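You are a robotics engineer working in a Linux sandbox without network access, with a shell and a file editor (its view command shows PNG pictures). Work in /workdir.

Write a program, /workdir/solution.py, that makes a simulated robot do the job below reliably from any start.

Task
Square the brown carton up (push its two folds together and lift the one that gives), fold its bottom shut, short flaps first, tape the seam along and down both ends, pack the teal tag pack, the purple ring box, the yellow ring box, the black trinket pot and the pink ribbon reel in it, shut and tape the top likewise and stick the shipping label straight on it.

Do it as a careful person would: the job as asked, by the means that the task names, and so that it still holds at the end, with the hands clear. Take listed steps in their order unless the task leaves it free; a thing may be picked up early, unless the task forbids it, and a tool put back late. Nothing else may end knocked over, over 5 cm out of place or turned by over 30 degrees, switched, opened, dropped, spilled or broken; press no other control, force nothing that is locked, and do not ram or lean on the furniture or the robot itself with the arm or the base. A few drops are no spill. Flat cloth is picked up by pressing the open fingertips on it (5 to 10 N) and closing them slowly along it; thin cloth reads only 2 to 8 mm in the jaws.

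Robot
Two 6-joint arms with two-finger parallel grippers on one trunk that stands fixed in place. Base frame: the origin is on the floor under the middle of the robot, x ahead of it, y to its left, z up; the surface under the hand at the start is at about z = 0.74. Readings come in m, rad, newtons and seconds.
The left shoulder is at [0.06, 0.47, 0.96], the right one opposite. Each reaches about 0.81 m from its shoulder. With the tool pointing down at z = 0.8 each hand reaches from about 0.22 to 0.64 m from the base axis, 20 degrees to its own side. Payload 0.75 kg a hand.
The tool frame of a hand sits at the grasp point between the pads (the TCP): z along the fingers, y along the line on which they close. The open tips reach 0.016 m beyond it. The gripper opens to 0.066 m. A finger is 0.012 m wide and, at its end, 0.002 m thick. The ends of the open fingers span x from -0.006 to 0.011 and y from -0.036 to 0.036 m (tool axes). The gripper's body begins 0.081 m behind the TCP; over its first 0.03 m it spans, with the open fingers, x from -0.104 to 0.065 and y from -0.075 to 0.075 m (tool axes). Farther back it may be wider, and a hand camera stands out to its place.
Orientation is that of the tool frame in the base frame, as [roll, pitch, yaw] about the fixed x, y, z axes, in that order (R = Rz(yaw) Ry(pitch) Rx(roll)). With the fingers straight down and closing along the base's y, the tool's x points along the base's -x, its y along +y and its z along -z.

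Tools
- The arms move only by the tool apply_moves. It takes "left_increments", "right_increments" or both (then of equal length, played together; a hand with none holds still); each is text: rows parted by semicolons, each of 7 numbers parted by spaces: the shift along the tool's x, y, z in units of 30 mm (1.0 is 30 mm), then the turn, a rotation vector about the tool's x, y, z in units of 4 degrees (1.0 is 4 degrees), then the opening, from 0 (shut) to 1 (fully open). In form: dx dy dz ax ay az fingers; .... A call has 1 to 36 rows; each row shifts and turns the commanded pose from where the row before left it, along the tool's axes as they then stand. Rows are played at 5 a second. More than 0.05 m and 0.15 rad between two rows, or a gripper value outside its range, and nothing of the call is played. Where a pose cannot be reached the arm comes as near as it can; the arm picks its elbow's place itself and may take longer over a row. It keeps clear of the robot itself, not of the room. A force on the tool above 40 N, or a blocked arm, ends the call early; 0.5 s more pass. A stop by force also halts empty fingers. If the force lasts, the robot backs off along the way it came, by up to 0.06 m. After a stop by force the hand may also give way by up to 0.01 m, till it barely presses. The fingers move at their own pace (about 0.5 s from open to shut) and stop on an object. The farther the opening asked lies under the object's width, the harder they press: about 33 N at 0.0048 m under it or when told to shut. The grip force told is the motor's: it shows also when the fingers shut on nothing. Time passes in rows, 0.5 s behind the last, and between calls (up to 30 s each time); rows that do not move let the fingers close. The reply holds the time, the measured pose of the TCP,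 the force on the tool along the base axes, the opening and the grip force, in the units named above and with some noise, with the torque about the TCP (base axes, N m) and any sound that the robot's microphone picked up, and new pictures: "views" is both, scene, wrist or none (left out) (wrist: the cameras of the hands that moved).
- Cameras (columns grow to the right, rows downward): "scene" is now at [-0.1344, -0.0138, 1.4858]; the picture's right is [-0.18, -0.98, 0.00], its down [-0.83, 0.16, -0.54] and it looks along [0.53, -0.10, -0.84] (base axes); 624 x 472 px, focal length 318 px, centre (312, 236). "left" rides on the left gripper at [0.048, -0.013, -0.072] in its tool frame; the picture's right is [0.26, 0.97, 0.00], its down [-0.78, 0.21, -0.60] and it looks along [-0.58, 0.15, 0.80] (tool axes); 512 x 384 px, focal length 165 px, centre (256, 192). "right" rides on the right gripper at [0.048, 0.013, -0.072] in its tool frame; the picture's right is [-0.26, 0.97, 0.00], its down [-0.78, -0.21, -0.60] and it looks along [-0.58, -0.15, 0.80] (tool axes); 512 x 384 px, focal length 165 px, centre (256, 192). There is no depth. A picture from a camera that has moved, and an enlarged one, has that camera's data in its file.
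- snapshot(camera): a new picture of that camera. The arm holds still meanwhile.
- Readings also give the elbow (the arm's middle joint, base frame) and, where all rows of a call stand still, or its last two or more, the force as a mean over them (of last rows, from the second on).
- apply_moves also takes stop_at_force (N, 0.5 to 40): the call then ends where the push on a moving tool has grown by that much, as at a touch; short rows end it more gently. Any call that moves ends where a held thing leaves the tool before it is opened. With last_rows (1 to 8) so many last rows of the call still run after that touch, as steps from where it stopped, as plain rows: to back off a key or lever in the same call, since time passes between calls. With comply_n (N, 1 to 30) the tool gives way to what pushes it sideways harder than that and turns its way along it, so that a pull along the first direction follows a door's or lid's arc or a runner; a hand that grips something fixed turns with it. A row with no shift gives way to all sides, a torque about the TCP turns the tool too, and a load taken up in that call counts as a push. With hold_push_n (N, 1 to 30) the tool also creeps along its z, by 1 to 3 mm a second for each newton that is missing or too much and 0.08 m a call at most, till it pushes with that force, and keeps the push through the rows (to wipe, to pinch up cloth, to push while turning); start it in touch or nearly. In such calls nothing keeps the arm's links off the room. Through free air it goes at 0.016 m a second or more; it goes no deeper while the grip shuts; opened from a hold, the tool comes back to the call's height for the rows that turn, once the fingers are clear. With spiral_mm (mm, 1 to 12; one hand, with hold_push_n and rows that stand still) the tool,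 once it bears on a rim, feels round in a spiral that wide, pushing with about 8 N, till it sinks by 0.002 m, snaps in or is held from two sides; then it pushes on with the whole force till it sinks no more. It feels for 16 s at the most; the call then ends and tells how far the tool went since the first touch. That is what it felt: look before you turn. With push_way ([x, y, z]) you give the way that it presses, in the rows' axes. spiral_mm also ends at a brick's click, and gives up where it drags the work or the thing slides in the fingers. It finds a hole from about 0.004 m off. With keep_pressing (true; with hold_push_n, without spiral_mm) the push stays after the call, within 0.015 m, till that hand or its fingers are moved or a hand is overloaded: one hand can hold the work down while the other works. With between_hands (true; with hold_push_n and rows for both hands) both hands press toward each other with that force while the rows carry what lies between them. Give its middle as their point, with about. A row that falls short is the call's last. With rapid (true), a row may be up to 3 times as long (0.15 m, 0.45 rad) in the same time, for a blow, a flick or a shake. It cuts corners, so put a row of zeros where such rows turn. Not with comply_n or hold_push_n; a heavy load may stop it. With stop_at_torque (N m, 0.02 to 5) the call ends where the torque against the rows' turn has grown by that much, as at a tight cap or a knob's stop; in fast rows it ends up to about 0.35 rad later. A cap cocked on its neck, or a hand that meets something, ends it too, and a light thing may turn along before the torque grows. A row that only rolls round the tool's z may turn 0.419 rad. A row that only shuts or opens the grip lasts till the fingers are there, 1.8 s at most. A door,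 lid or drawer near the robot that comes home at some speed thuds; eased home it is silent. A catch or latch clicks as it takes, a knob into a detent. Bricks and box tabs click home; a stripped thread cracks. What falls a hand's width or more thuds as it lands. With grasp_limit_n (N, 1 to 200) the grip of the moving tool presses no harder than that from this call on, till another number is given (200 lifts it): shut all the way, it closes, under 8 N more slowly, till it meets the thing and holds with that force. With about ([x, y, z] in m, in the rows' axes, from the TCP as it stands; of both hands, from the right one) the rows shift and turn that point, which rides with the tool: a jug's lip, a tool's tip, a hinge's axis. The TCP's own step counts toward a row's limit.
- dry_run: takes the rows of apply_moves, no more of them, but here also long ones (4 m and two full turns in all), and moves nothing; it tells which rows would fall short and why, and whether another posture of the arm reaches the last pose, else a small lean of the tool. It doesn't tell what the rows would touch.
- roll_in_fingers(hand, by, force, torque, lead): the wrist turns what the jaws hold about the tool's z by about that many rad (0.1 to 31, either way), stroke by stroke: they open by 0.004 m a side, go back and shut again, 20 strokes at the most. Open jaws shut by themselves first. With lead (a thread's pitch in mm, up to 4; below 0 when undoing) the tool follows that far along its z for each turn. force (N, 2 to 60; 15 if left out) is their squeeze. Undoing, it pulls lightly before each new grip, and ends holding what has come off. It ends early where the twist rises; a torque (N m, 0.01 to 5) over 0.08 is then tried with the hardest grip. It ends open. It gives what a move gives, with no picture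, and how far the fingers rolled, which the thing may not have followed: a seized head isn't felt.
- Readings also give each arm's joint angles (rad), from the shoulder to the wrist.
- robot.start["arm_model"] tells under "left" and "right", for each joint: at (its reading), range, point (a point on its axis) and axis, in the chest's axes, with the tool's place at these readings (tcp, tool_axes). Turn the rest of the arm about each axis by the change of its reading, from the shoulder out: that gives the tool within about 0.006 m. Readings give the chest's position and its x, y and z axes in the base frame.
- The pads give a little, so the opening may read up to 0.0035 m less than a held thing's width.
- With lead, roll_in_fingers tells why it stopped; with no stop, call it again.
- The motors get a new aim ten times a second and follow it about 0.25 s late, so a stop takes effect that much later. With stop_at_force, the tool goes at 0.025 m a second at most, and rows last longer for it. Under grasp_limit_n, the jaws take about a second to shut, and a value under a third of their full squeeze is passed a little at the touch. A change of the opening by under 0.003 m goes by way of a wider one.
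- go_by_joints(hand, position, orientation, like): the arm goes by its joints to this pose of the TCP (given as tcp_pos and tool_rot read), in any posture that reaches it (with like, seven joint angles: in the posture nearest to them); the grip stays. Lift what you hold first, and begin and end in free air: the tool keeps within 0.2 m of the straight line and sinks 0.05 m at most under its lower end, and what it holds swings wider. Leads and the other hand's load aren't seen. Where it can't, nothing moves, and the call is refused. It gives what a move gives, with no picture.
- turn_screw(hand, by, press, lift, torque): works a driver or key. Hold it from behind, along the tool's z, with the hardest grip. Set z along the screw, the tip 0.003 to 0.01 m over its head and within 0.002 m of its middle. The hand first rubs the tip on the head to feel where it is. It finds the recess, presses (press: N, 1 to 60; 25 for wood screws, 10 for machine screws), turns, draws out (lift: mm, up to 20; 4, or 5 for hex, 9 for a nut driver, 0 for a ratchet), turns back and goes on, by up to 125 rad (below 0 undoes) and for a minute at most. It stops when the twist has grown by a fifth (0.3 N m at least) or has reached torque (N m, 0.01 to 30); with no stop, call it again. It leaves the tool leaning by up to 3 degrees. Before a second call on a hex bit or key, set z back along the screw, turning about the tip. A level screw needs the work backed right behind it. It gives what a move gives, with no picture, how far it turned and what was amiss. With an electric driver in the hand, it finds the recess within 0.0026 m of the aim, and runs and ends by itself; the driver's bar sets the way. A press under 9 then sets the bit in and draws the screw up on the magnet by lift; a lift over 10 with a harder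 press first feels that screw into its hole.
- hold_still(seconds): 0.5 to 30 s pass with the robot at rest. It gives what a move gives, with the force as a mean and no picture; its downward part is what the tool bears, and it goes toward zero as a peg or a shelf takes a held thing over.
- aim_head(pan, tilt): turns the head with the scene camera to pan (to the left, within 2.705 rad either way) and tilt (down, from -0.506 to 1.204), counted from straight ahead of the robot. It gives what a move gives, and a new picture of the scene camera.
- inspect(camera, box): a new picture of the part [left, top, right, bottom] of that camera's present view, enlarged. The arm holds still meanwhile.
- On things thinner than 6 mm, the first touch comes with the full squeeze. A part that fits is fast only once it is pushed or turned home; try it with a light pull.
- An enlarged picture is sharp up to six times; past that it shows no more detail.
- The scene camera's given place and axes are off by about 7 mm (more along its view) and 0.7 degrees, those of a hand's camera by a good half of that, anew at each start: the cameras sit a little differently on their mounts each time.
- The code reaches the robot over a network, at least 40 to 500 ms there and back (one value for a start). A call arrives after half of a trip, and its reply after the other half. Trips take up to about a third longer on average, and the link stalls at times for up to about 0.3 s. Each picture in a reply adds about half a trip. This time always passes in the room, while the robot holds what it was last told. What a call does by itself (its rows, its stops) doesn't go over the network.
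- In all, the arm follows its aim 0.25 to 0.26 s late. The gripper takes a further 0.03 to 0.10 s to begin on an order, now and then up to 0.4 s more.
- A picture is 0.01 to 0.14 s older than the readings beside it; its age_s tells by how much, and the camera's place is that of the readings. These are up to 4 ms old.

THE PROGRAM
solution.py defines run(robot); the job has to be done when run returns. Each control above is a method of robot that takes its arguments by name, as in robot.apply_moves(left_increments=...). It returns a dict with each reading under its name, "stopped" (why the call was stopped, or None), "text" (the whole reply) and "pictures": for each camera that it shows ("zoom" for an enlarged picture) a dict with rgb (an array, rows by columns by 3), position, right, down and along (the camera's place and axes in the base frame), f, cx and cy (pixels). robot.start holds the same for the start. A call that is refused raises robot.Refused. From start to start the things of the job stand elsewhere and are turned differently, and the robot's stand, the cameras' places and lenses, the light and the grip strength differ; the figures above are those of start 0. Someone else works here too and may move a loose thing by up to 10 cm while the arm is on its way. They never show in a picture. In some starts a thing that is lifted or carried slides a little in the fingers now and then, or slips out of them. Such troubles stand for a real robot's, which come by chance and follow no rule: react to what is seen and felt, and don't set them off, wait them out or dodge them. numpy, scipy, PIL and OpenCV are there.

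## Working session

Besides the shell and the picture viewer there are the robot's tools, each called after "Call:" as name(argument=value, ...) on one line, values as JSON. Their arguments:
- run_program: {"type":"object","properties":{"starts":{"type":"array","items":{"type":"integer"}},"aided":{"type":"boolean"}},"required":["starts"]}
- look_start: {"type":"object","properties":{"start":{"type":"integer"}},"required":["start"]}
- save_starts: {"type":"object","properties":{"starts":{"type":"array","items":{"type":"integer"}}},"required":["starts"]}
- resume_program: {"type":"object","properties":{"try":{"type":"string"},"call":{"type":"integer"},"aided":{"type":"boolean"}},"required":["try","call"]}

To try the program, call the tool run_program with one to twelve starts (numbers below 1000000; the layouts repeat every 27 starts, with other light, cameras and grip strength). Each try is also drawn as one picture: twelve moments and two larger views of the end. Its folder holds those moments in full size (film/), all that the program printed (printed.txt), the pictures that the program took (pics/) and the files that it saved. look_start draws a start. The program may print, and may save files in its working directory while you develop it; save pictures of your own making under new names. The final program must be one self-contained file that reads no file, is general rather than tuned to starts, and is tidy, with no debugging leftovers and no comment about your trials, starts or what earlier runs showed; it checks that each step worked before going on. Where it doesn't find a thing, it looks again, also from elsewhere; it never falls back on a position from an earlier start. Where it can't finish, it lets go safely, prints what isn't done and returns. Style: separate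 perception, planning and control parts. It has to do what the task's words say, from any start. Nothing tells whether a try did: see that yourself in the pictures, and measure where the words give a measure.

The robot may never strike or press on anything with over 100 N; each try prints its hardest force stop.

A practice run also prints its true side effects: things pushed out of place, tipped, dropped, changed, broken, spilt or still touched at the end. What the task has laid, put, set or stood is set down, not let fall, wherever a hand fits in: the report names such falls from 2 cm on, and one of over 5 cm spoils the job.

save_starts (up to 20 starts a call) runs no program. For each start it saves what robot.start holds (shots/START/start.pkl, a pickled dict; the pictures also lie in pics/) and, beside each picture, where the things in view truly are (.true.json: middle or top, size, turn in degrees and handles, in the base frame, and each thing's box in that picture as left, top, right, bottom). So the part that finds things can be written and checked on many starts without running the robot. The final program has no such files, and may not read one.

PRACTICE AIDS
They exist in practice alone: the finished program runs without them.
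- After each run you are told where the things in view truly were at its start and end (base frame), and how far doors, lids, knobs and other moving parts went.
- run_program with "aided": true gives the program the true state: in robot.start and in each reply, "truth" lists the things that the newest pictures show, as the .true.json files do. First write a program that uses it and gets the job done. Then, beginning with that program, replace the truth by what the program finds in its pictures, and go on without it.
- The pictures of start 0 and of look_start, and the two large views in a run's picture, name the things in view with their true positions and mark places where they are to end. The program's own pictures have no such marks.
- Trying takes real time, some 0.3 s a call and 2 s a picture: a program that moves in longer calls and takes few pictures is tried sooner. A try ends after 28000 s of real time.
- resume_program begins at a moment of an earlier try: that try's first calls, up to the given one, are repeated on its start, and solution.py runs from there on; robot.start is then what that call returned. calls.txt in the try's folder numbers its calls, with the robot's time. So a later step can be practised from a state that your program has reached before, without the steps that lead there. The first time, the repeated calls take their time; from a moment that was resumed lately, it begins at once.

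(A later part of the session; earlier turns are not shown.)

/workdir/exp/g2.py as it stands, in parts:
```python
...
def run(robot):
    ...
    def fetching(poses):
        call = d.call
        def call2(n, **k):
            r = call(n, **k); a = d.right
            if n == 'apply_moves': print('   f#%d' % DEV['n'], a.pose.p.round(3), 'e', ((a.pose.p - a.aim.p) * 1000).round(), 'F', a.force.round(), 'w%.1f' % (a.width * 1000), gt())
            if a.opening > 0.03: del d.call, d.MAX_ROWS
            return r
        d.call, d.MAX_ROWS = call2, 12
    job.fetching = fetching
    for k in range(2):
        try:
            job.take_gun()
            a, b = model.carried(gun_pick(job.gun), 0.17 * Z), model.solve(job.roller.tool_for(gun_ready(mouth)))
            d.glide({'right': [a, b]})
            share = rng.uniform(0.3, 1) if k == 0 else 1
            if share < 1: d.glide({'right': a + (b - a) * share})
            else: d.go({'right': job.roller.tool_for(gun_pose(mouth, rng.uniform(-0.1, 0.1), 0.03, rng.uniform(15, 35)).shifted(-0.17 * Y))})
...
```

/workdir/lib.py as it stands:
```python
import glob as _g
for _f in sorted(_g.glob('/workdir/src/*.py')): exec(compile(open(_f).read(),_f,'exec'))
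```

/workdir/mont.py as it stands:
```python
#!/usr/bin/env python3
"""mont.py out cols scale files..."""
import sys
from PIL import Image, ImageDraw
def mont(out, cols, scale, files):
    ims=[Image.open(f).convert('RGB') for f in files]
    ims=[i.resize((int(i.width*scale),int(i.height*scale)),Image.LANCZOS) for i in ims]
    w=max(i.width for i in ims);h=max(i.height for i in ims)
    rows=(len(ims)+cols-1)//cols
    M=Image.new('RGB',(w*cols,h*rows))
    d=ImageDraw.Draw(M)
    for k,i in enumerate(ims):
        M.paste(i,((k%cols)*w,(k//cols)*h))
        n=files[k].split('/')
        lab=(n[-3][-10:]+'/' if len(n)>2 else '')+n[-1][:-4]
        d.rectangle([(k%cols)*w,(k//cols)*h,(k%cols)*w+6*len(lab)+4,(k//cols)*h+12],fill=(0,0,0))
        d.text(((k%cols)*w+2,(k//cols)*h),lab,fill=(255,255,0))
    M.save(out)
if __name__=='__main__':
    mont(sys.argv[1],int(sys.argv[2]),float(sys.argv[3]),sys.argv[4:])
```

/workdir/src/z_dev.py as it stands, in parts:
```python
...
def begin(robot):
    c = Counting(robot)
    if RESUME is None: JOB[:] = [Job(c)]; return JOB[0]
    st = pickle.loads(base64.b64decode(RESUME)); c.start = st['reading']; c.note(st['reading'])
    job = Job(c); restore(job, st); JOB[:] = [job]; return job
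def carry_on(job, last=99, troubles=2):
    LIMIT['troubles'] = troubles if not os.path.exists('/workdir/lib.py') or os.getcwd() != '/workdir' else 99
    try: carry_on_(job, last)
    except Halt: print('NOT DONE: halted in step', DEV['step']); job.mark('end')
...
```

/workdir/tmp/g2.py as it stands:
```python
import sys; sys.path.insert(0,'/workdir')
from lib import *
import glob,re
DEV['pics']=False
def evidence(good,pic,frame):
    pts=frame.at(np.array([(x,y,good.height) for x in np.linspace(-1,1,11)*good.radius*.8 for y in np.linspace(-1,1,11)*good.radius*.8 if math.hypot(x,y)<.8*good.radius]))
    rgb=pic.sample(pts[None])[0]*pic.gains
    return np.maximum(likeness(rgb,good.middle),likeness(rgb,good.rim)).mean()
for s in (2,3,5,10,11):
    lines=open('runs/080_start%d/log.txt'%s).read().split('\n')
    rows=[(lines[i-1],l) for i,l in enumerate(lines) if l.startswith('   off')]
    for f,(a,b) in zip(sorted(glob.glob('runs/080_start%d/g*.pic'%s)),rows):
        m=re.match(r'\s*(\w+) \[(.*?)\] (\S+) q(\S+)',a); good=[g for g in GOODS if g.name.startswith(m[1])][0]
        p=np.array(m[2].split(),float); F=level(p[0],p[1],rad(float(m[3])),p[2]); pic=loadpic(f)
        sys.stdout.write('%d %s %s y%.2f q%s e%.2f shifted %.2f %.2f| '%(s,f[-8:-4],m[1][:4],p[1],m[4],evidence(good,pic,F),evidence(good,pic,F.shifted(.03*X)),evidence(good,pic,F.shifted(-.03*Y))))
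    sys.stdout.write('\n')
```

```bash
cd /workdir; cat src/z_dev.py; cat src/n_gun.py
```

```text
# ---- development helpers (not part of the final program) ----
import pickle, base64, time, re
KEYS = set()
np.set_printoptions(precision=4, suppress=True, linewidth=200)
TRUTH = {}; LAST = {}; DEV = dict(n=0, step=0, k=0, pics=True)
def T(name): return TRUTH.get(name)
def angs():
    return ' '.join('%s=%d' % (''.join(w[0] for w in t['name'].split()[2:]), round(t['now'])) for t in TRUTH.values() if 'now' in t and (abs(t['now']) >= 2 or 'wall' in t['name']))
class Counting:
    def __init__(self, robot):
        self._r = robot; self.start = robot.start; self.Refused = robot.Refused
        self.note(robot.start)
    def note(self, r):
        if r.get('truth') is not None:
            TRUTH.clear(); TRUTH.update({t['name']: t for t in r['truth']}); LAST.update(TRUTH)
    def __getattr__(self, name):
        f = getattr(self._r, name)
        def g(**k):
            DEV['n'] += 1
            r = f(**k); self.note(r)
            for l in r.get('text', '').split('\n'):
                if l.startswith('heard') and l.replace('rip', '').strip('heard:, '): print('  #%d %s' % (DEV['n'], l))
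                key = re.sub(r'[-\d.]+', '', l)[:28]
                if key not in KEYS: KEYS.add(key); print('  TEXT #%d %s' % (DEV['n'], l[:300]))
            return r
        return g
def plain(x):
    if isinstance(x, Picture): return ('OBJ', 'Picture', plain({**vars(x), 'rgb': np.zeros(x.rgb.shape[:2] + (0,))}))
    if isinstance(x, (Pose, Carton, Places, Calibration, Roller)): return ('OBJ', type(x).__name__, plain(part(x, 'driver', 'eyes', 'arm')))
    if isinstance(x, dict): return {k: plain(v) for k, v in x.items()}
    if isinstance(x, (list, tuple)): return type(x)(plain(v) for v in x)
    return x
def unplain(x):
    if isinstance(x, tuple) and len(x) == 3 and isinstance(x[0], str) and x[0] == 'OBJ':
        o = object.__new__(globals()[x[1]]); vars(o).update(unplain(x[2])); return o
    if isinstance(x, tuple) and len(x) == 3 and isinstance(x[0], str) and x[0] == 'Pose': return Pose(x[1], x[2])
    if isinstance(x, dict): return {k: unplain(v) for k, v in x.items()}
    if isinstance(x, (list, tuple)): return type(x)(unplain(v) for v in x)
    return x
def part(o, *skip): return {k: v for k, v in vars(o).items() if k not in skip}
class Halt(Exception): pass
LIMIT = dict(troubles=99, seen=0)
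def mark(self, tag=''):
    d = self.driver
    if not tag and LIMIT['seen'] >= LIMIT['troubles']: raise Halt()
    st = dict(dev=DEV, job=part(self, 'driver', 'eyes'), eyes=part(self.eyes, 'driver'), arms={h: part(a, 'model') for h, a in d.arms.items()},
              reading={k: v for k, v in d.reading.items() if k != 'pictures'})
    pickle.dump(plain(st), open('ck_%04d%s.pkl' % (DEV['n'], tag), 'wb'))
    print('== step %d call %d t %.0f %s' % (DEV['step'], DEV['n'], d.reading['time'], tag))
def restore(job, st):
    st = unplain(st); DEV.update(st['dev'])
    for k, v in st['job'].items(): setattr(job, k, v)
    if job.label is not None and job.label.p[2] < 0.8: job.label = job.label.shifted(FEEDER_HEIGHT * Z)
    vars(job.eyes).update(st['eyes']); job.driver.reading = st['reading']
    if job.roller: job.roller.driver, job.roller.eyes, job.roller.arm = job.driver, job.eyes, job.driver.right
    for h, a in st['arms'].items(): vars(job.driver.arms[h]).update(a)
    return st
def begin(robot):
    c = Counting(robot)
    if RESUME is None: JOB[:] = [Job(c)]; return JOB[0]
    st = pickle.loads(base64.b64decode(RESUME)); c.start = st['reading']; c.note(st['reading'])
    job = Job(c); restore(job, st); JOB[:] = [job]; return job
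def carry_on(job, last=99, troubles=2):
    LIMIT['troubles'] = troubles if not os.path.exists('/workdir/lib.py') or os.getcwd() != '/workdir' else 99
    try: carry_on_(job, last)
    except Halt: print('NOT DONE: halted in step', DEV['step']); job.mark('end')
def carry_on_(job, last):
    steps = job.steps()
    while DEV['step'] < min(last + 1, len(steps)):
        name, step, rounds = steps[DEV['step']]
        if not job.persist(step, rounds): print('NOT DONE', name); break
        DEV['step'] += 1
    else: print('ALL DONE')
    job.mark('end')
    if DEV['step'] == len(steps): job.withdraw()
def show(self, tag, hands=HANDS):
    d = self.driver
    print('  [%s]' % tag, ' | '.join('%s e%s F%s w%.1f' % (h[0], ((d.arms[h].pose.p - d.arms[h].aim.p) * 1000).round(0), d.arms[h].force.round(0), d.arms[h].width * 1000) for h in hands), angs())
def told(self, c, q):
    err = ''
    for n, k in (('brown carton', 0), ('brown carton back wall', 1)):
        if T(n):
            s = 1 - 2 * k; p = c.walls.at(s * HALF_WIDTH * heading(rad(c.shear)) + s * CARD / 2 * Y)
            err = 'err %s' % ((p - T(n)['centre']) * 1000).round(0); break
    print('  SEE %s %.3f %.3f %.0f sh%.0f fl %s q%.2f |' % (c.stance, c.x, c.y, deg(c.yaw), c.shear, np.round(c.values[4:]).astype(int), q), err, angs())
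def told_roll(self, gun, force, seen):
    d = self.driver; M = Pose(gun.p, turn(Z, bearing(gun.R[:, 2]) + math.pi / 2)); G = d.right.pose @ seen; g = truegun(G); h = seen.inv()
    mm = lambda v: (np.asarray(v) * 1000).round().astype(int)
    lean = lambda F: deg(math.atan2(*(M.R.T @ F.R[:, 0])[[0, 2]] * (1, -1)))
    print('   roll %s l%.0f f%s e%s' % (mm(JOB[0].carton.mouth.local(gun.p))[::2], lean(gun), (M.R.T @ force)[::2].round(1), mm(M.local(G.p))), g and 'true%s l%.0f' % (mm(M.local(g.p)), lean(g)),
          'give%s trim%s a%.0f q%.2f w%.1f' % (mm(M.R.T @ d.right.pose.R @ self.give), mm(self.trim), deg(math.atan2(-h.R[2, 2], h.R[0, 2])), self.quality, d.right.width * 1000), d.heard[7:])
def note_tape(picture, name, rgb, blue, aside, taped):
    if not DEV['pics']: return
    keep(picture, 't%04d' % DEV['n']); cv2.imwrite('t%04d_%s.png' % (DEV['n'], name[:4].strip()), cv2.resize(rgb.clip(0, 255).astype(np.uint8), None, fx=3, fy=3)[..., ::-1])
    row = taped.mean(1) > 0.5
    print('  tape', name, (blue[aside < 0.011].mean(0) - np.median(blue[aside > 0.042]))[::8 if name == 'seam' else 3].round(2), 'across', np.flatnonzero(row)[[0, -1]] * 2 - 60 if row.any() else None)
def snap(self, tag):
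    if not DEV['pics']: return
    self.show(tag)
    for cam in HANDS: keep(self.eyes.look(cam), 'l%04d_%s' % (DEV['n'], cam))
    keep(self.eyes.zoom(self.carton.mouth.p, 0.13), 'l%04d_scene' % DEV['n']); print('  ', T('shipping label'), 'L', self.driver.left.pose.p)
    pickle.dump(plain({h: a.pose for h, a in self.driver.arms.items()}), open('l%04d.pkl' % DEV['n'], 'wb'))
Job.snap = snap
Job.fetching = lambda self, poses: None
Job.mark, Job.show, Job.told, Roller.told_roll = mark, show, told, told_roll
JOB = []
def note(m, text='', quiet=False):
    if DEV['pics']:
        DEV['k'] += 1; cv2.imwrite('v%04d_%d.jpg' % (DEV['n'], DEV['k']), overlay(m, text=text)[..., ::-1])
        if not quiet: keep(m.picture, 'p%04d' % DEV['n'])
def note_thing(t, F, q, s):
    o = T(t.name) or T('red ' + t.name); c = F.at(GUN_LYING.at(-0.142, 0.051, 0)) if t is GUN else F.p
    print('  %s %s %.0f q%.2f c%.2f' % (t.name.split()[0], F.p.round(3), deg(F.yaw), q, s), 'err %s' % ((c - o['centre'])[:2] * 1000).round() if o else '')
def keep(pic, name):
    pickle.dump((cv2.imencode('.png', pic.rgb)[1], pic.pose.p, pic.pose.R, pic.f, pic.centre, pic.gains), open('%s.pic' % name, 'wb')); return pic
def loadpic(path):
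    rgb, p, R, *rest = pickle.load(open(path, 'rb')); return Picture(rgb if rgb.ndim == 3 else cv2.imdecode(rgb, 1), Pose(p, R), *rest)
def truegun(guess):
    """true gun frame (origin roller centre) from truth"""
    t = T('red tape gun')
    if t is None: return None
    c = np.array(t['centre']); h = np.array(t['handles'][0])
    def res(w):
        R = Rotation.from_rotvec(w).as_matrix() @ guess.R
        return [*((R @ vec(-0.093, -0.018, 0) - (h - c)) / 0.0005), (deg(math.acos(np.clip(R[2, 2], -1, 1))) - t['tilt']) / 0.3,
                deg(wrap(bearing(R[:, 0]) - rad(t['yaw']))) * math.hypot(R[0, 0], R[1, 0]) / 0.3, *(w * 2)]
    s = optimize.least_squares(res, np.zeros(3) + 1e-3)
    R = Rotation.from_rotvec(s.x).as_matrix() @ guess.R
    return Pose(c - R @ vec(-0.142, 0.051, 0), R)
def chk(hand, poses, q=None):
    A = ARMS[hand]; out = []
    for P in poses:
        q = A.solve(P, q)
        out.append(None if q is None else (np.degrees(q).round(0), round(A.margin(q), 2)))
    return out
def overlay(m, name=None, text=''):
    im = m.picture.rgb.copy()
    un = ~m.edges.known[0]; im[un] = im[un] * vec(.7, .7, 1)
    pts, tg, w = m.view(m.values); px = m.picture.pixels(pts)
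    for p, k in zip(px, w):
        if k > 0 and abs(p).max() < 5000: cv2.circle(im, (int(p[0]), int(p[1])), 1, (0, 255, 0), -1)
    cv2.putText(im, '%.2f %.0f %s' % (m.quality, m.score, text), (5, im.shape[0] - 8), 0, 0.7, (255, 255, 255), 2)
    if name: cv2.imwrite(name, im[..., ::-1])
    return im
import builtins, os
def print(*a, **k):
    text = ' '.join(map(str, a)).replace('np.float64', '')
    if text.startswith(('Trying again', 'The tape has gaps')): LIMIT['seen'] += 1
    if os.path.exists('/workdir/lib.py') and os.getcwd() == '/workdir': return builtins.print(text)
    with open('log.txt', 'a') as f: f.write(text + '\n')
    if text.startswith(('NOT DONE', 'ALL DONE', 'Not done')): builtins.print(text)

def trace(*names, rows=4):
    """log the truth every few rows of the contact moves in these Job methods"""
    def wrap_method(name):
        f = getattr(Job, name)
        def g(self, *a, **k):
            d = self.driver; play, call = d.play, d.call
            def play2(paths, free=(), **o):
                if free: return play(paths, free, **o)
                def call2(n, **kk):
                    r = call(n, **kk); c = T('brown carton') or T('brown carton back wall') or {}
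                    self.show('%s #%d' % (name[:6], DEV['n']), list(paths)); print('       ', c.get('centre'), c.get('yaw'), c.get('tilt')); return r
                d.MAX_ROWS, d.call = rows, call2
                try: return play(paths, free, **o)
                finally: del d.MAX_ROWS, d.call
            d.play = play2
            try: return f(self, *a, **k)
            finally: del d.play
        setattr(Job, name, g)
    for name in names: wrap_method(name)
class Roller:
    """Guides the roller of the tape gun in the right hand.

    Pressed, the gun gives in the fingers and the arm trails, so the hand's camera checks on it after every move.
    """

    def __init__(self, driver, eyes):
        self.driver, self.eyes, self.arm = driver, eyes, driver.right
        self.hold = GUN_HELD  # the gun's frame in the tool's, when it touches nothing
        self.give = np.zeros(3)  # how far the pressed roller has given way from there
        self.trim = np.zeros(3)  # how far the arm trails its aim at the roller
        self.depth = np.zeros(3)  # how far the face that it presses on lies from where it's expected
        self.arm.carry(GUN_WEIGHT, self.hold.at(GUN_CENTRE), self.hold.p)

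    def look(self):
        """The gun's frame in the tool's."""
        for _ in range(2):
            seen, quality = gun_in_hand(self.eyes.look('right'), self.arm.pose)
            self.quality = quality  # DEV
            if quality > 0.42 and 0.018 < self.arm.width < 0.028:
                return seen
        raise Trouble('the tape gun does not sit right in the hand')

    def tool_for(self, gun):
        return gun.shifted(self.trim + self.depth) @ self.hold.shifted(self.give).inv()

    def roll(self, gun, force=0 * Z):
        """Take the gun to a pose, pressing its roller on with the force. Returns the sounds that it made."""
        self.give, self.depth = self.give * force.any(), self.depth * force.any()
        self.driver.move({'right': self.tool_for(gun)}, speed=0.04, push={'right': force})
        seen = self.look()
        miss = self.arm.aim.at(seen.p) - self.arm.pose.at(seen.p) - self.trim
        if force.any():
            way = unit(force)
            self.give = seen.p - self.hold.p
            self.depth = way * np.clip((self.arm.pose.at(seen.p) - gun.p) @ way, -0.008, 0.008)
            miss -= way * (miss @ way)
        else:
            self.hold = seen
        self.trim = np.clip(self.trim + 0.7 * miss, -0.015, 0.015)
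        self.told_roll(gun, force, seen)  # DEV
        return self.driver.heard

    def press(self, gun, force):
        """Press until tape is heard to come off the roll, which is returned, or until the gun gives no further."""
        for _ in range(4):
            given = self.give
            if 'rip' in self.roll(gun, force):
                return True
            if np.linalg.norm(self.give - given) < 0.003:
                break
        return False

    def lift_off(self):
        """Draw the gun off what it presses on, and out to the right."""
        away = -0.015 * unit(self.arm.push) if self.arm.push.any() else 0 * Z
        free = self.arm.aim.shifted(self.arm.aim.R @ self.give + away)
        self.give, self.depth = np.zeros((2, 3))
        self.driver.go({'right': [free, free.shifted(-0.14 * Y)]}, speed=0.05)
```

```bash
cd /workdir; ls runs | tail -12; ls runs/084_start2 runs/084_start2/film; grep -H DROP runs/084_start*/log.txt
```

```text
082_start4
082_start6
082_start7
082_start8
082_start9
083_start9
084_start1
084_start10
084_start2
084_start5
084_start7
084_start9
runs/084_start2:
calls.txt
ck_0000.pkl
ck_0029.pkl
ck_0037end.pkl
ck_0060.pkl
film
film.png
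log.txt
p0038.pic
pics
printed.txt
solution.py
v0030_1.jpg
v0031_2.jpg
v0032_3.jpg
v0033_4.jpg
v0034_5.jpg
v0034_6.jpg
v0035_7.jpg
v0036_10.jpg
v0036_8.jpg
v0036_9.jpg
v0037_11.jpg
v0038_12.jpg
v0039_13.jpg
v0043_14.jpg
v0049_15.jpg

runs/084_start2/film:
00_0s.png
01_1s.png
02_17s.png
03_22s.png
04_27s.png
05_44s.png
06_53s.png
07_67s.png
08_77s.png
09_82s.png
10_96s.png
11_97s.png
runs/084_start1/log.txt:DROP 0.42 c[0.561, -0.512, 1.055] h[0.486, -0.454, 1.055] yaw -47 tilt 35
runs/084_start10/log.txt:DROP 0.66 c[0.466, -0.318, 1.07] h[0.46, -0.363, 1.153] yaw 92 tilt 106
runs/084_start2/log.txt:DROP 0.89 c[0.451, -0.26, 1.096] h[0.421, -0.269, 1.186] yaw 47 tilt 102
runs/084_start5/log.txt:DROP 0.44 c[0.52, -0.463, 1.007] h[0.438, -0.422, 1.03] yaw -35 tilt 36
runs/084_start7/log.txt:DROP 0.37 c[0.575, -0.497, 1.062] h[0.495, -0.446, 1.052] yaw -42 tilt 32
runs/084_start9/log.txt:DROP 0.6 c[0.527, -0.494, 1.058] h[0.464, -0.429, 1.087] yaw -54 tilt 48
```

```bash
cd /workdir; ./mont.py tmp/m.png 3 1.0 runs/084_start{1,2,5,7,9,10}/film/11_*.png; cat src/m_plan.py
```

```text
# ======================================================================================
# Planning: where the hands have to be (angles in degrees)
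# ======================================================================================

SIDE = {'left': 1, 'right': -1}
TIP = 0.016  # from the TCP to the finger tips
MIRROR = {'right': vec(1, 1, 1, 1, 1, 1), 'left': vec(-1, 1, 1, -1, 1, -1)}
PARKED = vec(-0.25, -0.70, 2.25, 0, 1.5, -0.25)
SURVEY = [vec(0.70, 0.30, 1.55, 0.0, 1.05, 0.15), vec(0.90, 0.35, 1.60, -0.83, 1.40, -0.05),
          vec(1.28, 0.08, 1.95, -0.80, 1.35, 0.72), vec(1.33, -0.10, 2.10, -0.90, 1.12, 2.30),
          vec(0.55, -0.22, 2.36, -0.80, 0.45, 0.90), vec(-0.07, -0.62, 2.44, 0.78, 1.10, -0.30)]


def leaning(lean, toward, roll):
    """Tool axes with the fingers leaning from straight down toward a bearing; unrolled, they close in that plane."""
    way = heading(rad(toward))
    fingers = way * sin(lean) - Z * cos(lean)
    return tool_axes(fingers, turn(fingers, rad(roll)) @ (way * cos(lean) + Z * sin(lean)))


def tip_at(point, axes, x=0.0025, y=0.0):
    """The tool pose that puts the spot (x, y) of the finger tips at the point."""
    return Pose(point - axes @ vec(x, y, TIP), axes)


def lowest_at(point, axes, opening=SHUT):
    """The tool pose that puts the lowest edge of the finger tips at the point."""
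    return Pose(point - axes @ lowest_spot(axes, opening), axes)


def lowest_spot(axes, opening=SHUT):
    corners = np.array([(x, side * (opening / 2 + 0.002), TIP) for x in (-0.006, 0.008) for side in (-1, 1)])
    heights = corners @ axes[2]
    return corners[heights < heights.min() + 0.001].mean(0)


class Places:
    """Where the work is done: clear of the board on the left, yet in reach of the left hand."""

    def __init__(self, board):
        edge = min(board.at(BOARD_HALF * (a, b, 0))[1] for a in (-1, 1) for b in (-1, 1))
        self.flat = level(0.445, min(-0.06, edge - 0.145), rad(-90))
        self.slide = vec(np.clip(edge - 0.035, -0.05, 0), min(0, edge - 0.205 - self.flat.p[1]), 0)  # gives the left hand room to lean over
        self.closing = {stance: level(x, min(-0.10, edge - 0.097), 0) for stance, x in (('upended', 0.365), ('on end', 0.375), ('upright', 0.385))}
        self.shearing = self.closing['upended'].shifted(0.045 * X)
        self.relays = [level(x, min(-0.02, edge - 0.05), 0) for x in (0.32, 0.39)]
        self.spare = [level(*board.at(x, y, 0)[:2], 0, TABLE + BOARD_HEIGHT) for x in (-0.06, 0, 0.06) for y in (-0.085, -0.03, 0.03, 0.085)]
        self.packing = level(0.365, self.relays[0].p[1] - 0.237, 0)

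    def is_laid_out(self, sheet):
        """Whether the lying carton has its middle and its right fold at the work place."""
        return all(np.linalg.norm(sheet.at(x * X) - self.flat.at(x * X)) < reach for x, reach in ((0, 0.02), (0.26, 0.025)))

    def gun_shift(self, gun):
        """How far the tape gun has to be moved to let the right hand work at the right fold."""
        fold = self.flat.at(0.3, -0.015, 0)
        return next((-aside * Y for aside in (0, 0.03) if np.linalg.norm(gun.p - aside * Y - fold) > 0.105), -0.05 * Y)


# ---- The lying carton. `sheet` is its place: x toward the right fold, y toward the top flaps. ----

DRAG_SPOTS = {'left': vec(-0.06, 0, 0.0085), 'right': vec(0.11, 0, 0.012)}  # on its upper face


def drag_pose(sheet, hand, lean, up=0.0):
    return lowest_at(sheet.at(DRAG_SPOTS[hand]) + up * Z, leaning(lean, -60 * SIDE[hand], -90 * (hand == 'left')))


def drag_leans(start, goal):
    """For each hand that can drag the carton from the start to the goal, the least lean with which it can."""
    leans = {}
    for hand, options in (('left', (28, 36, 44)), ('right', (15, 25, 35))):
        for lean in reversed(options):
            if ARMS[hand].reaches([drag_pose(sheet, hand, lean, up) for sheet in (start, goal) for up in (0.12, 0)]):
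                leans[hand] = lean
    return leans


def wall_pin(sheet, x, up):
    """The left hand on the upper left wall."""
    return sheet @ lowest_at(vec(x, 0.008, 0.009 + up), leaning(48, 25, -90), 0.04)


def flap_scoop(sheet, radius, angle=0, up=0.0, x=0.015):
    """The right hand's lower finger under the upper left flap, on an arc about its crease."""
    return sheet @ tip_at(vec(x, -0.045 - radius * cos(angle), 0.006 + radius * sin(angle) + up), leaning(45, 102, 0), y=-OPEN / 2)


def flap_pin(sheet, y, up):
    """The left hand on the lower flap, under the bent one."""
    return sheet @ lowest_at(vec(-0.04, y, 0.003 + up), leaning(40, 60, -90))


def fold_scoop(sheet, radius, angle=0, up=0.0, lean=None):
    """The right hand's lower finger under the right fold, on an arc about the crease that it hinges on."""
    axes = leaning(min(55, 32 + angle / 2) if lean is None else lean, 180, 0)
    return sheet @ tip_at(vec(0.11 + radius * cos(angle), -0.04, 0.003 + radius * sin(angle) + up), axes, y=-OPEN / 2)


def left_fold_push(sheet, shear, gap=0.0, up=0.0):
    """The left hand's shut fingers against the left fold, leaning away as the wall comes up."""
    share = np.interp(shear, (30, 60), (0, 1))
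    return sheet @ lowest_at(vec(-0.112 - gap, -0.015, 0.002 + up), turn(X, rad(12 - 10 * share)) @ leaning(14 + 21 * share, 0, -90))


def right_fold_push(sheet, shear, gap=0.0):
    """The right hand's fingers against the right fold, reaching a little below it."""
    axes = leaning(max(0, 10 - shear / 6), 180, 90)
    fold = vec(0.113 + 2 * HALF_WIDTH * cos(shear) + gap, -0.015, 0.005 + 2 * HALF_WIDTH * sin(shear))
    return sheet @ Pose(fold - axes @ vec(0.0144, 0, -0.002), axes)


def tipped(carton, tilt):
    """The mouth of the lying carton when it's tilted up about its far edge."""
    return carton.mouth.turned(carton.place.R[:, 0], -rad(tilt), carton.place.at(0, 0.12, 0))


def raising(carton, place):
    """The mouth's frames on the way from lying to hanging 0.03 m over the place."""
    frames, start = [], carton.walls.p
    for share in np.linspace(0.2, 1, 5):
        mouth = tipped(carton, 15 + 75 * share).turned(Z, wrap(place.yaw - carton.walls.yaw) * math.sin(1.2 * share) / math.sin(1.2))
        middle = start + (place.p - start) * vec(share, share ** 3, 0) - 0.02 * math.sin(math.pi * share) * Y
        frames.append(mouth.shifted((middle - mouth.at(-MOUTH.p)) * (1, 1, 0) + min(0.03, 0.05 * share) * Z))
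    return frames


# ---- The standing carton. `mouth` is its frame amid the upper creases. ----

def flap_grip(carton, hand, splay, lean=None):
    """The hand pinching its side's long flap, which is splayed outward; the fingers lean as much or as given."""
    side = SIDE[hand]
    slant, along = (0, 0) if hand == 'right' else (0, -0.04) if carton.stance == 'upright' else (12, -0.02)
    flap, back = (vec(0, side * sin(angle), cos(angle)) for angle in (splay, splay if lean is None else lean))
    crease = side * (HALF_WIDTH * heading(rad(carton.shear)) + CARD / 2 * Y) + along * X
    return carton.mouth @ Pose(crease + 0.046 * flap, tool_axes(X * sin(slant) - back * cos(slant), np.cross(back, X)))


def short_flap_push(mouth, hand, angle, face, lean, out=0.0, up=0.0):
    """Shut finger tips on the near (left hand) or the far short flap; face is 1 for its outside, -1 for its inside."""
    end = -SIDE[hand]
    past = np.interp(angle, (20, 60, 90), (0.017, 0.003, 0.001)) if face > 0 else 0  # so that the finger's side meets the flap's middle
    spot = vec(end * (0.111 + out - 0.055 * sin(angle) + face * 0.005 * cos(angle)), end * past,
               up + 0.055 * cos(angle) + face * 0.005 * sin(angle))
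    return mouth @ tip_at(spot, tool_axes(vec(0, end * sin(lean), -cos(lean)), -end * X), x=0.001)


def long_flap_push(mouth, hand, angle, out=0.0, up=0.0):
    """Open finger tips on the outside of the hand's long flap."""
    side = SIDE[hand]
    spot = vec(0, side * (0.0755 + out - 0.058 * sin(angle) + 0.004 * cos(angle)), up + 0.058 * cos(angle) + 0.004 * sin(angle))
    return mouth @ tip_at(spot, leaning(np.interp(angle, (55, 90), (70, 52)), -90 * side, -90), x=0.004)


def wedge(mouth, up):
    """The right hand between the edges of the short flaps, in the half that the left flap doesn't cover."""
    return mouth @ tip_at(vec(0, -0.035, up), leaning(10, 90, 90))


def straddle(mouth, up):
    """The left hand with a finger on each long flap, near the robot's end."""
    return mouth @ lowest_at(vec(-0.075, 0, 0.005 + up), leaning(45, -45, -90), OPEN)


def top_pin(mouth, up):
    """The left hand on the left flap, beside the tape."""
    return mouth @ lowest_at(vec(0.05, 0.045, 0.004 + up), leaning(58, -90, -90), OPEN)


def far_end_view(mouth):
    """The right hand behind the carton, its camera facing the far end."""
    return mouth @ Pose((0.17, -0.05, 0.035), leaning(20, 45, 180))


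def clasp(middle, hand, pitch, gap=0.0, lean=60):
    """Open finger tips on a long wall, turned about the line through both hands."""
    side = SIDE[hand]
    return middle @ tip_at(side * (0.0785 + gap) * Y, leaning(lean, -90 * side, -90), x=0.008).turned(Y, rad(pitch), 0 * Z)


# ---- The tape gun ----

GUN_WEIGHT, GUN_CENTRE = 5.0, vec(-0.125, 0.045, 0)
GUN_CREEP = 0.007  # how far it slides forward in the fingers between being lifted and laid down


def gun_pick(gun):
    """The right arm's posture for gripping the lying gun's handle, with the big camera over the handle's end."""
    model = ARMS['right']
    options = [(min(model.margin(q), 0.5) - 0.002 * slope + 0.05 * (q[4] > 0), q) for slope in range(52, 72)
               for q in model.postures(gun @ GUN_LYING @ Pose((-0.188, 0.033, 0.003), tool_axes(vec(cos(slope), 0, -sin(slope)), -Y)))
               if model.margin(q) > 0]
    if not options:
        raise Trouble('the tape gun is out of reach')
    return max(options, key=lambda option: option[0])[1]


def gun_fetch(gun, home, obstacles):
    """How the right hand takes the fallen gun by the handle's end, lets it hang and lays it on its plate at home.

    The gun pivots in the fingers meanwhile. Returns the first posture and the poses, of which the second is the grip.
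    """
    model, end = ARMS['right'], HANDLE_MIDDLE - 0.015 * X
    across, obstacles = unit(gun.R[:, 1] * (1, 1, 0)), obstacles + GUN_WHOLE.placed(gun)
    spot = np.maximum(gun.at(end), (-1, -1, TABLE + 0.022))
    out = (gun.at(end * Y) - model.shoulder) * (1, 1, 0)
    top = vec(*(model.shoulder + unit(out) * np.clip(np.linalg.norm(out), 0.3, 0.48))[:2], TABLE + 0.3)

    def laying(goal, slope, side):
        point = goal.turned(goal.R[:, 1], rad(slope), goal.at(0.005, 0, -0.029)).at(end) - min(0.07, 0.002 * slope) * goal.R[:, 0]
        return Pose(point, turn(goal.R[:, 1], -rad(min(35, slope))) @ tool_axes(-Z, side * goal.R[:, 1]))

    options = []
    for side, lean in itertools.product((1, -1), range(-50, 51, 10)):
        hanging = Pose(top, tool_axes(-Z, side * across))
        grip = Pose(spot, turn(across, rad(lean)) @ hanging.R)
        points = grip.at(hand_outline(OPEN))
        room = min(obstacles.distance(points), points[:, 2].min() - TABLE + 0.005)
        rise = [Pose(spot + (top - spot) * (1 - cos(a), 1 - cos(a), sin(a)), grip.toward(hanging, a / 90).R) for a in (15, 30, 50, 70, 90)]
        for askew, about in itertools.product((0, 25, -25), (-math.pi, math.pi)) if room > 0.003 else []:
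            goal = home.turned(Z, rad(askew)) @ GUN_LYING
            yaw, ready = about + wrap(bearing(goal.R[:, 1]) - bearing(across) - about), laying(goal, 95, side).shifted(0.03 * Z)
            swing = [Pose(top + (vec(min(0.52, ready.p[0]), ready.p[1], top[2]) - top) * share, turn(Z, yaw * share) @ hanging.R)
                     for share in np.linspace(0.125, 1, 8)]
            poses = [grip.backed(0.08), grip, *rise, *swing, ready, *(laying(goal, slope, side) for slope in (95, 80, 65, 50, 35, 20, 8, 0))]
            if model.reaches(poses):
                postures = model.chain(poses)
                bend = min(0.3, *(abs(q[4]) for q in postures))
                options.append((min(room, 0.01) + 0.05 * bend - 0.0001 * (abs(lean) + 3 * abs(askew) + 5 * abs(yaw)), postures[0], poses))
    if not options:
        raise Trouble('the tape gun lies out of reach')
    return max(options, key=lambda option: option[0])[1:]


def gun_pose(mouth, x, z, lean):
    """The gun over the seam with its roller at (x, z), its handle leaning from upright toward the robot."""
    forward, axis = vec(sin(lean), 0, -cos(lean)), -Y
    return mouth @ Pose((x, 0, z), np.column_stack([forward, np.cross(axis, forward), axis]))


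def gun_ready(mouth):
    """Where the gun waits, over and to the right of the carton."""
    return gun_pose(mouth, 0.08, 0.06, 20).shifted(-0.17 * Y)


# A strip's course, as (x, z, lean): the roller presses at each spot on a face, and goes round the corners in the air.
UP_FAR_END = [(0.1245, z, 3) for z in (-0.048, -0.03, -0.012)]
ROUND_FAR_CORNER = [(0.129, -0.006, 10), (0.128, 0.024, 17), (0.101, 0.023, 17)]
ALONG_SEAM = [(x, 0.0155, np.interp(x, (-0.105, -0.02, 0.04, 0.1), (50, 32, 21, 16)))
              for x in (0.102, 0.064, 0.026, -0.012, -0.05, -0.076, -0.1)]
ROUND_NEAR_CORNER = [(-0.11, 0.022, 51), (-0.134, 0.016, 54), (-0.13, -0.011, 56)]
DOWN_NEAR_END = [(-0.1245, z, 56) for z in (-0.012, -0.03, -0.048)]


# ---- The goods ----

# In the carton: x, y, and the tilt toward the end wall that keeps the gripper's body inside.
SLOTS = {'teal tag pack': (0.0, 0.027, 0), 'purple ring box': (-0.058, 0.038, 9), 'yellow ring box': (-0.054, -0.041, 6),
         'black trinket pot': (0.058, 0.038, 9), 'pink ribbon reel': (0.042, -0.042, 4)}
BASE_PLATE = Figure.block(vec(-0.3, -1, 0.5), vec(0.178, 1, 0.833))


def hand_outline(opening):
    """Points on the fingers, the rail and the two cameras, in the tool's frame."""
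    fingers = [(x * (0.008 + 0.021 * t), side * (opening / 2 + thick * (0.002 + 0.024 * t)), TIP - 0.068 * t)
               for t in np.linspace(0, 1, 8) for x in (-1, 0, 1) for side in (-1, 1) for thick in (0, 1)]
    blocks = (((-0.025, 0.025), (-0.076, 0.076), (-0.1, -0.075)), ((-0.12, -0.07), (-0.021, 0.021), (-0.135, -0.093)),
              ((0.04, 0.062), (-0.022, 0.022), (-0.097, -0.072)))
    lattices = [np.meshgrid(*(np.linspace(low, high, 2 + int((high - low) / 0.014)) for low, high in block)) for block in blocks]
    return np.concatenate([fingers, *(np.stack(lattice, -1).reshape(-1, 3) for lattice in lattices)])


def nip(frame, good, lean):
    """The hand on a good, leaning toward the frame's y, with the big camera on the upper side."""
    height = max(good.height - 0.016, 0.008 + 0.008 * sin(abs(lean)))
    return frame @ tip_at(height * Z, leaning(abs(lean), math.copysign(90, lean), -90), x=0.001)


def over(grip, distance):
    """Where the hand comes from for a grip: from straight above, or along its fingers if they lean much."""
    return grip.backed(distance) if grip.R[2, 2] > -cos(20) else grip.shifted(distance * Z)


def best_pick(hand, good, frame, ways, obstacles):
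    """The roomiest grip on the good from which the hand can go on by one of {lean: poses}: (grip, poses), or None."""
    outline, options = hand_outline(good.opening), []
    for lean, way in ways.items():
        for angle in good.turns if ARMS[hand].reaches(way) else []:
            grip = nip(frame.turned(Z, rad(angle)), good, lean)
            poses = [over(grip, distance) for distance in (0.09, 0.06, 0.04, 0.02, 0)]
            points = np.concatenate([pose.at(outline) for pose in poses])
            room = min(obstacles.distance(points), points[:, 2].min() - TABLE + 0.005) if ARMS[hand].reaches(poses) else 0
            if room > 0.003:
                options.append((min(room, 0.014) - 0.0001 * abs(lean) - 0.002 * grip.gap(way[-1])[1], grip, way))
    return max(options, key=lambda option: option[0])[1:] if options else None


def ways_down(good, spot, obstacles):
    """For each lean with which the left hand has room to set the good on the spot, its poses on the way down."""
    if obstacles.distance(good.body.placed(spot).lines[:, 0]) < 0.015:
        return {}
    ways = {lean: [over(nip(spot, good, lean), distance) for distance in (0.09, 0.02, 0)] for lean in (-17, -25, -38, -50)}
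    return {lean: way for lean, way in ways.items() if obstacles.distance(way[-1].at(hand_outline(OPEN))) > 0.003}


def way_into(carton, good, lean):
    """The right hand's poses from over the carton down to the good's slot in it."""
    x, y, tilt = SLOTS[good.name]
    slot = carton.place @ Pose((x, y, 0.011 + 0.025 * sin(tilt)), turn(Y, -np.sign(x) * rad(tilt)))
    rise = carton.place.R @ vec(-0.2 * np.sign(x), -0.08 * np.sign(y), 1)
    return [nip(slot, good, lean).shifted(up * rise) for up in (0.18, 0.06, 0.03, 0)]


# ---- The label. Its frame is amid its face, with x along it; it bends at each third of its length. ----

LABEL_SPOT = Pose((0, 0.028, CARD))  # from the mouth
LABEL_BITE = 0.013


def label_nip(label, back=0.0, up=0.0, tilt=20):
    """The left hand's fingers over and under the label's near edge, coming from the left."""
    axes = leaning(90 - tilt, 0, 0)
    return label @ tip_at(vec(LABEL_BITE - LABEL_LENGTH / 2 - back, 0, up), turn(axes[:, 1], -rad(38)) @ axes, x=0.001)


def label_held(label, droop, tilt=20, up=0.0):
    """The left hand holding the label so that its far edge is in place and its free part slopes down to that."""
    free, held = 2 * LABEL_LENGTH / 3, LABEL_LENGTH / 3 - LABEL_BITE
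    return label_nip(label, free * (cos(droop) - 1) + held * (cos(tilt) - 1), free * sin(droop) + held * sin(tilt) + up, tilt)


def label_press(label, x, up=0.0):
    """The right hand's finger tips side by side across the label."""
    return label @ lowest_at(vec(x, 0, up), leaning(12, 0, -90))
```

View /workdir/tmp/m.png

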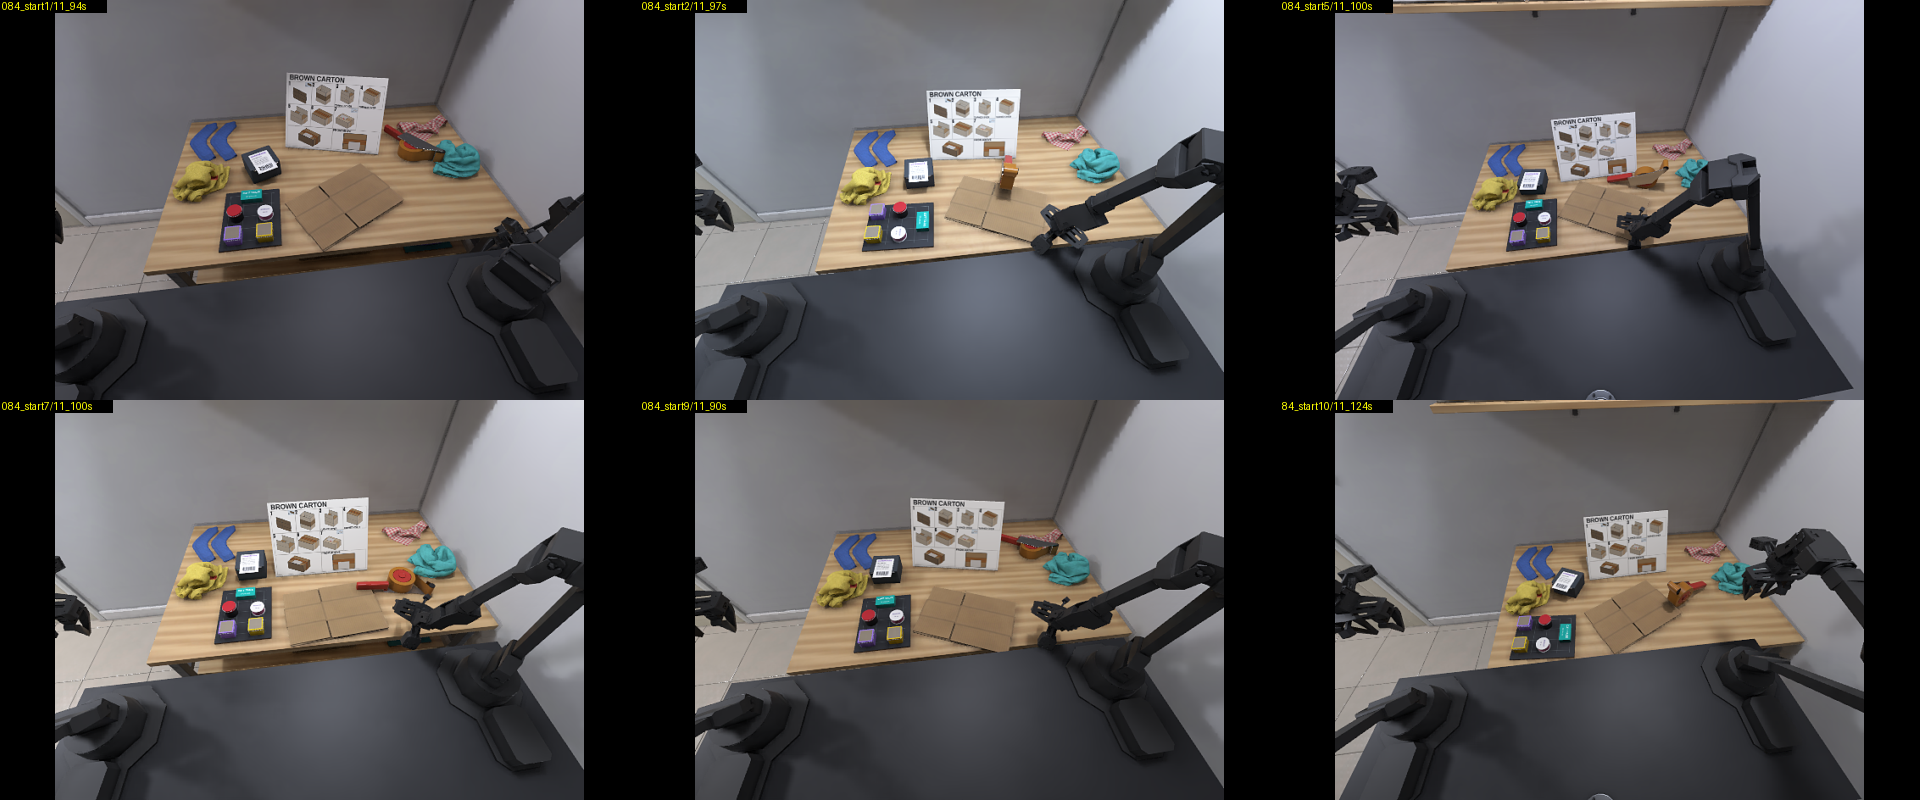

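```bash
cd /workdir; sed -n 195,295p src/e_things.py
```

```text
        edges, results = Edges(picture), [(0, None, 0.0)]
        for strength, point in self.patches(picture, vec(*centre[:2], floor(centre) + self.height), reach + 0.04):
            frame, quality = fit_rigid(edges, self.figure, level(*point[:2], 0, floor(point)), self.slack, self.swing)
            results.append(((quality > self.sure_fit) + quality * strength ** 0.3, frame, quality))
            note_thing(self, frame, quality, strength)  # DEV
        return max(results, key=lambda result: result[0])[1:]


class Good(Thing):
    """A thing to be packed. Its frame is under its middle, with x across its width."""

    def __init__(self, name, length, width, height, is_round, middle, rim):
        top = Figure.ring(height * Z, width / 2) if is_round else Figure.oblong(width, length, height)
        if middle != rim:
            top += Figure.oblong(width - 0.008, length - 0.008, height)
        super().__init__(name, top, height, width / 2, middle, rim, 0.012, 0 if is_round else math.pi / 2)
        self.width, self.opening = width, min(OPEN, width + 0.014)
        self.body = (Figure.drum(height / 2 * Z, width / 2, height / 2) if is_round else
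                     Figure.block(vec(-width / 2, -length / 2, 0), vec(width / 2, length / 2, height)))
        self.plain_fit = 0.36 if is_round else 0.43 if length == width else 0.53  # more than its body fits where it isn't
        self.turns = np.arange(0, 360, 15 if is_round else 90 if length == width else 180)  # that leave it the same

    def is_at(self, picture, frame, reach, least):
        """Whether a near view shows the good's body within reach of the frame, with a fit of at least that quality."""
        found, quality = fit_rigid(Edges(picture), self.body, frame, reach, rad(10))
        keep(picture, 'g%04d' % DEV['n']) if DEV['pics'] else 0; note_thing(self, found, quality, 0); print('   off', (frame.local(found.p) * 1000).round())  # DEV
        return quality > least and found.gap(frame)[0] < reach


GOODS = [Good('teal tag pack', 0.075, 0.045, 0.024, False, 'teal', 'teal'),
         Good('purple ring box', 0.051, 0.051, 0.04, False, 'grey', 'purple'),
         Good('yellow ring box', 0.051, 0.051, 0.04, False, 'grey', 'yellow'),
         Good('black trinket pot', 0.049, 0.049, 0.046, True, 'red', 'red'),
         Good('pink ribbon reel', 0.052, 0.052, 0.026, True, 'white', 'white')]
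BOARD_HALF, BOARD_HEIGHT = vec(0.1, 0.125, 0), 0.008
BOARD = Figure.oblong(*2 * BOARD_HALF[:2], BOARD_HEIGHT)

LABEL_LENGTH, LABEL_WIDTH, FEEDER_HEIGHT = 0.114, 0.076, 0.075
LABEL = Thing('shipping label', Figure.oblong(LABEL_LENGTH, LABEL_WIDTH, 0), 0, 0.036, 'white', 'white', 0.04, rad(50), 0.52)
FEEDER = Figure.block(vec(-0.045, -0.06, -FEEDER_HEIGHT), vec(0.075, 0.06, 0))  # from the label on it

# The tape gun's frame has its origin amid the roller, x from the handle to the roll, z along the roller.
HUB = vec(-0.106, 0.059, 0)
GUN_FIGURE = (Figure.drum(HUB, 0.054, 0.024) + Figure.ring(HUB + 0.024 * Z, 0.037) + Figure.drum(0 * Z, 0.0118, 0.0245)
              + Figure.block(vec(-0.2945, 0.0225, -0.016), vec(-0.172, 0.0435, 0.016))
              + Figure(panels=[(vec(-0.195, 0.02, -0.027), 0.195 * X, 0.055 * Y)]))
GUN_LYING = Pose(0.029 * Z - HUB)  # the gun's frame, from the table under its hub
GUN = Thing('tape gun', GUN_FIGURE.placed(GUN_LYING), 0.053, 0.034, 'red', 'red', 0.015, rad(50))

HANDLE = Thing('handle', None, 0, 0.012, 'red', 'red', 0, 0)
HANDLE_MIDDLE = vec(-0.24, 0.033, 0)
GUN_WHOLE = (GUN_FIGURE + Figure.ring(HUB - 0.024 * Z, 0.037)
             + Figure.loop([(x, y, -0.029) for x, y in ((-0.003, -0.005), (-0.05, 0.004), (-0.19, 0.02), (-0.19, 0.075), (-0.084, 0.07))])
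             + Figure(panels=[(HUB + vec(-0.04, -0.04, z), 0.08 * X, 0.08 * Y) for z in (-0.024, 0.024)]))


def fallen_gun(picture, centre, reach):
    """The frame of the tape gun where it has fallen, on either side and perhaps propped up, and the fit's quality."""
    def resting(values):
        frame = level(*values[:3], TABLE + 0.029) @ Pose(R=turn(Y, values[3]) @ turn(X, values[4])) @ Pose(-HANDLE_MIDDLE)
        ray = picture.pose.p - frame.at(HUB)
        return frame.shifted((TABLE - frame.at(GUN_WHOLE.lines)[..., 2].min()) * ray / ray[2])

    edges, matches = Edges(picture), []
    for _, point in HANDLE.patches(picture, vec(*centre[:2], TABLE + 0.035), reach):
        for roll in (0, math.pi):
            match = Match(edges, lambda values: GUN_WHOLE.placed(resting(values)), (*point[:2], 0, 0, roll), (0.1, 0.1, 4, 0.2, 0.2))
            matches.append(match.solve(match.places(0.06, math.pi, 2)))
    results = [(0, None, 0.0)]
    for match in sorted(matches, key=lambda match: match.score)[-2:]:
        flat, starts = match.values, [match.values]
        for tilts in itertools.product((-0.2, 0, 0.2), repeat=2):
            match.guess = flat + (0, 0, 0, *tilts)
            starts += match.places(0.025, 0.15, 1)
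        match.guess = flat
        match.solve(sorted(starts, key=match.rough)[-3:])
        results.append((match.score, resting(match.values), match.quality))
        note(match, quiet=match.quality < 0.3); print('  fallen', flat.round(2), match.values.round(2), round(match.score), round(match.quality, 2))  # DEV
    return max(results, key=lambda result: result[0])[1:]


# What the right hand's camera sees of the gun when it's held.
GUN_FACE = (Figure.ring(HUB + 0.024 * Z, 0.054) + Figure.ring(HUB + 0.024 * Z, 0.0375) + Figure.ring(HUB + 0.029 * Z, 0.013)
            + Figure(Figure.panel(vec(-0.225, 0.0225, 0.015), 0.021 * Y, 0.058 * X, sides=3).lines))
GUN_HELD = Pose((-0.192, 0.033, -0.002), tool_axes(vec(cos(36), 0, -sin(36)), -Y)).inv()  # its usual frame in the tool's


def gun_in_hand(picture, tool):
    """The held gun's frame in the tool's, and the quality of the fit."""
    def slipped(values):
        return Pose(R=GUN_HELD.R) @ nudge(values) @ Pose(-GUN_HELD.inv().p)

    match = Match(Edges(picture), lambda values: GUN_FACE.placed(tool @ slipped(values)), np.zeros(6),
                  (0.008, 0.002, 0.005, 0.12, 0.15, 0.12))
    trials = [vec(shift, 0, 0, -twist * swing, rise, swing) for shift in (-0.005, 0, 0.005, 0.01) for twist in (0, 0.5, 1)
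              for rise in np.arange(-0.32, 0.1, 0.04) for swing in np.arange(-0.2, 0.21, 0.04)]
    match.solve(sorted(trials, key=match.rough)[-5:])
    note(match, quiet=match.quality > 0.55)  # DEV
    return slipped(match.values), match.quality
```

```bash
cd /workdir; cat > exp/all.py <<'EOF'
def run(robot):
    carry_on(begin(robot), 13, troubles=5)
EOF
sed -i "s/^    job.fetching = fetching/    Job.fetching = lambda self, poses: fetching(poses)/" exp/g2.py
sed -n 1,200p tmp/rep.py | head -90; ls shots | tr '\n' ' '
```

```text
import sys; sys.path.insert(0,'/workdir')
from dry import *
a=sys.argv[1:]; first,last=map(int,a[0].split('-')) if '-' in a[0] else (0,int(a[0])); report([EXTRA[int(x)]() if int(x) in EXTRA else int(x) for x in a[1:]],last=last,first=first)
0 1 10 11 12 13 2 3 4 5 6 7 8 9 
```

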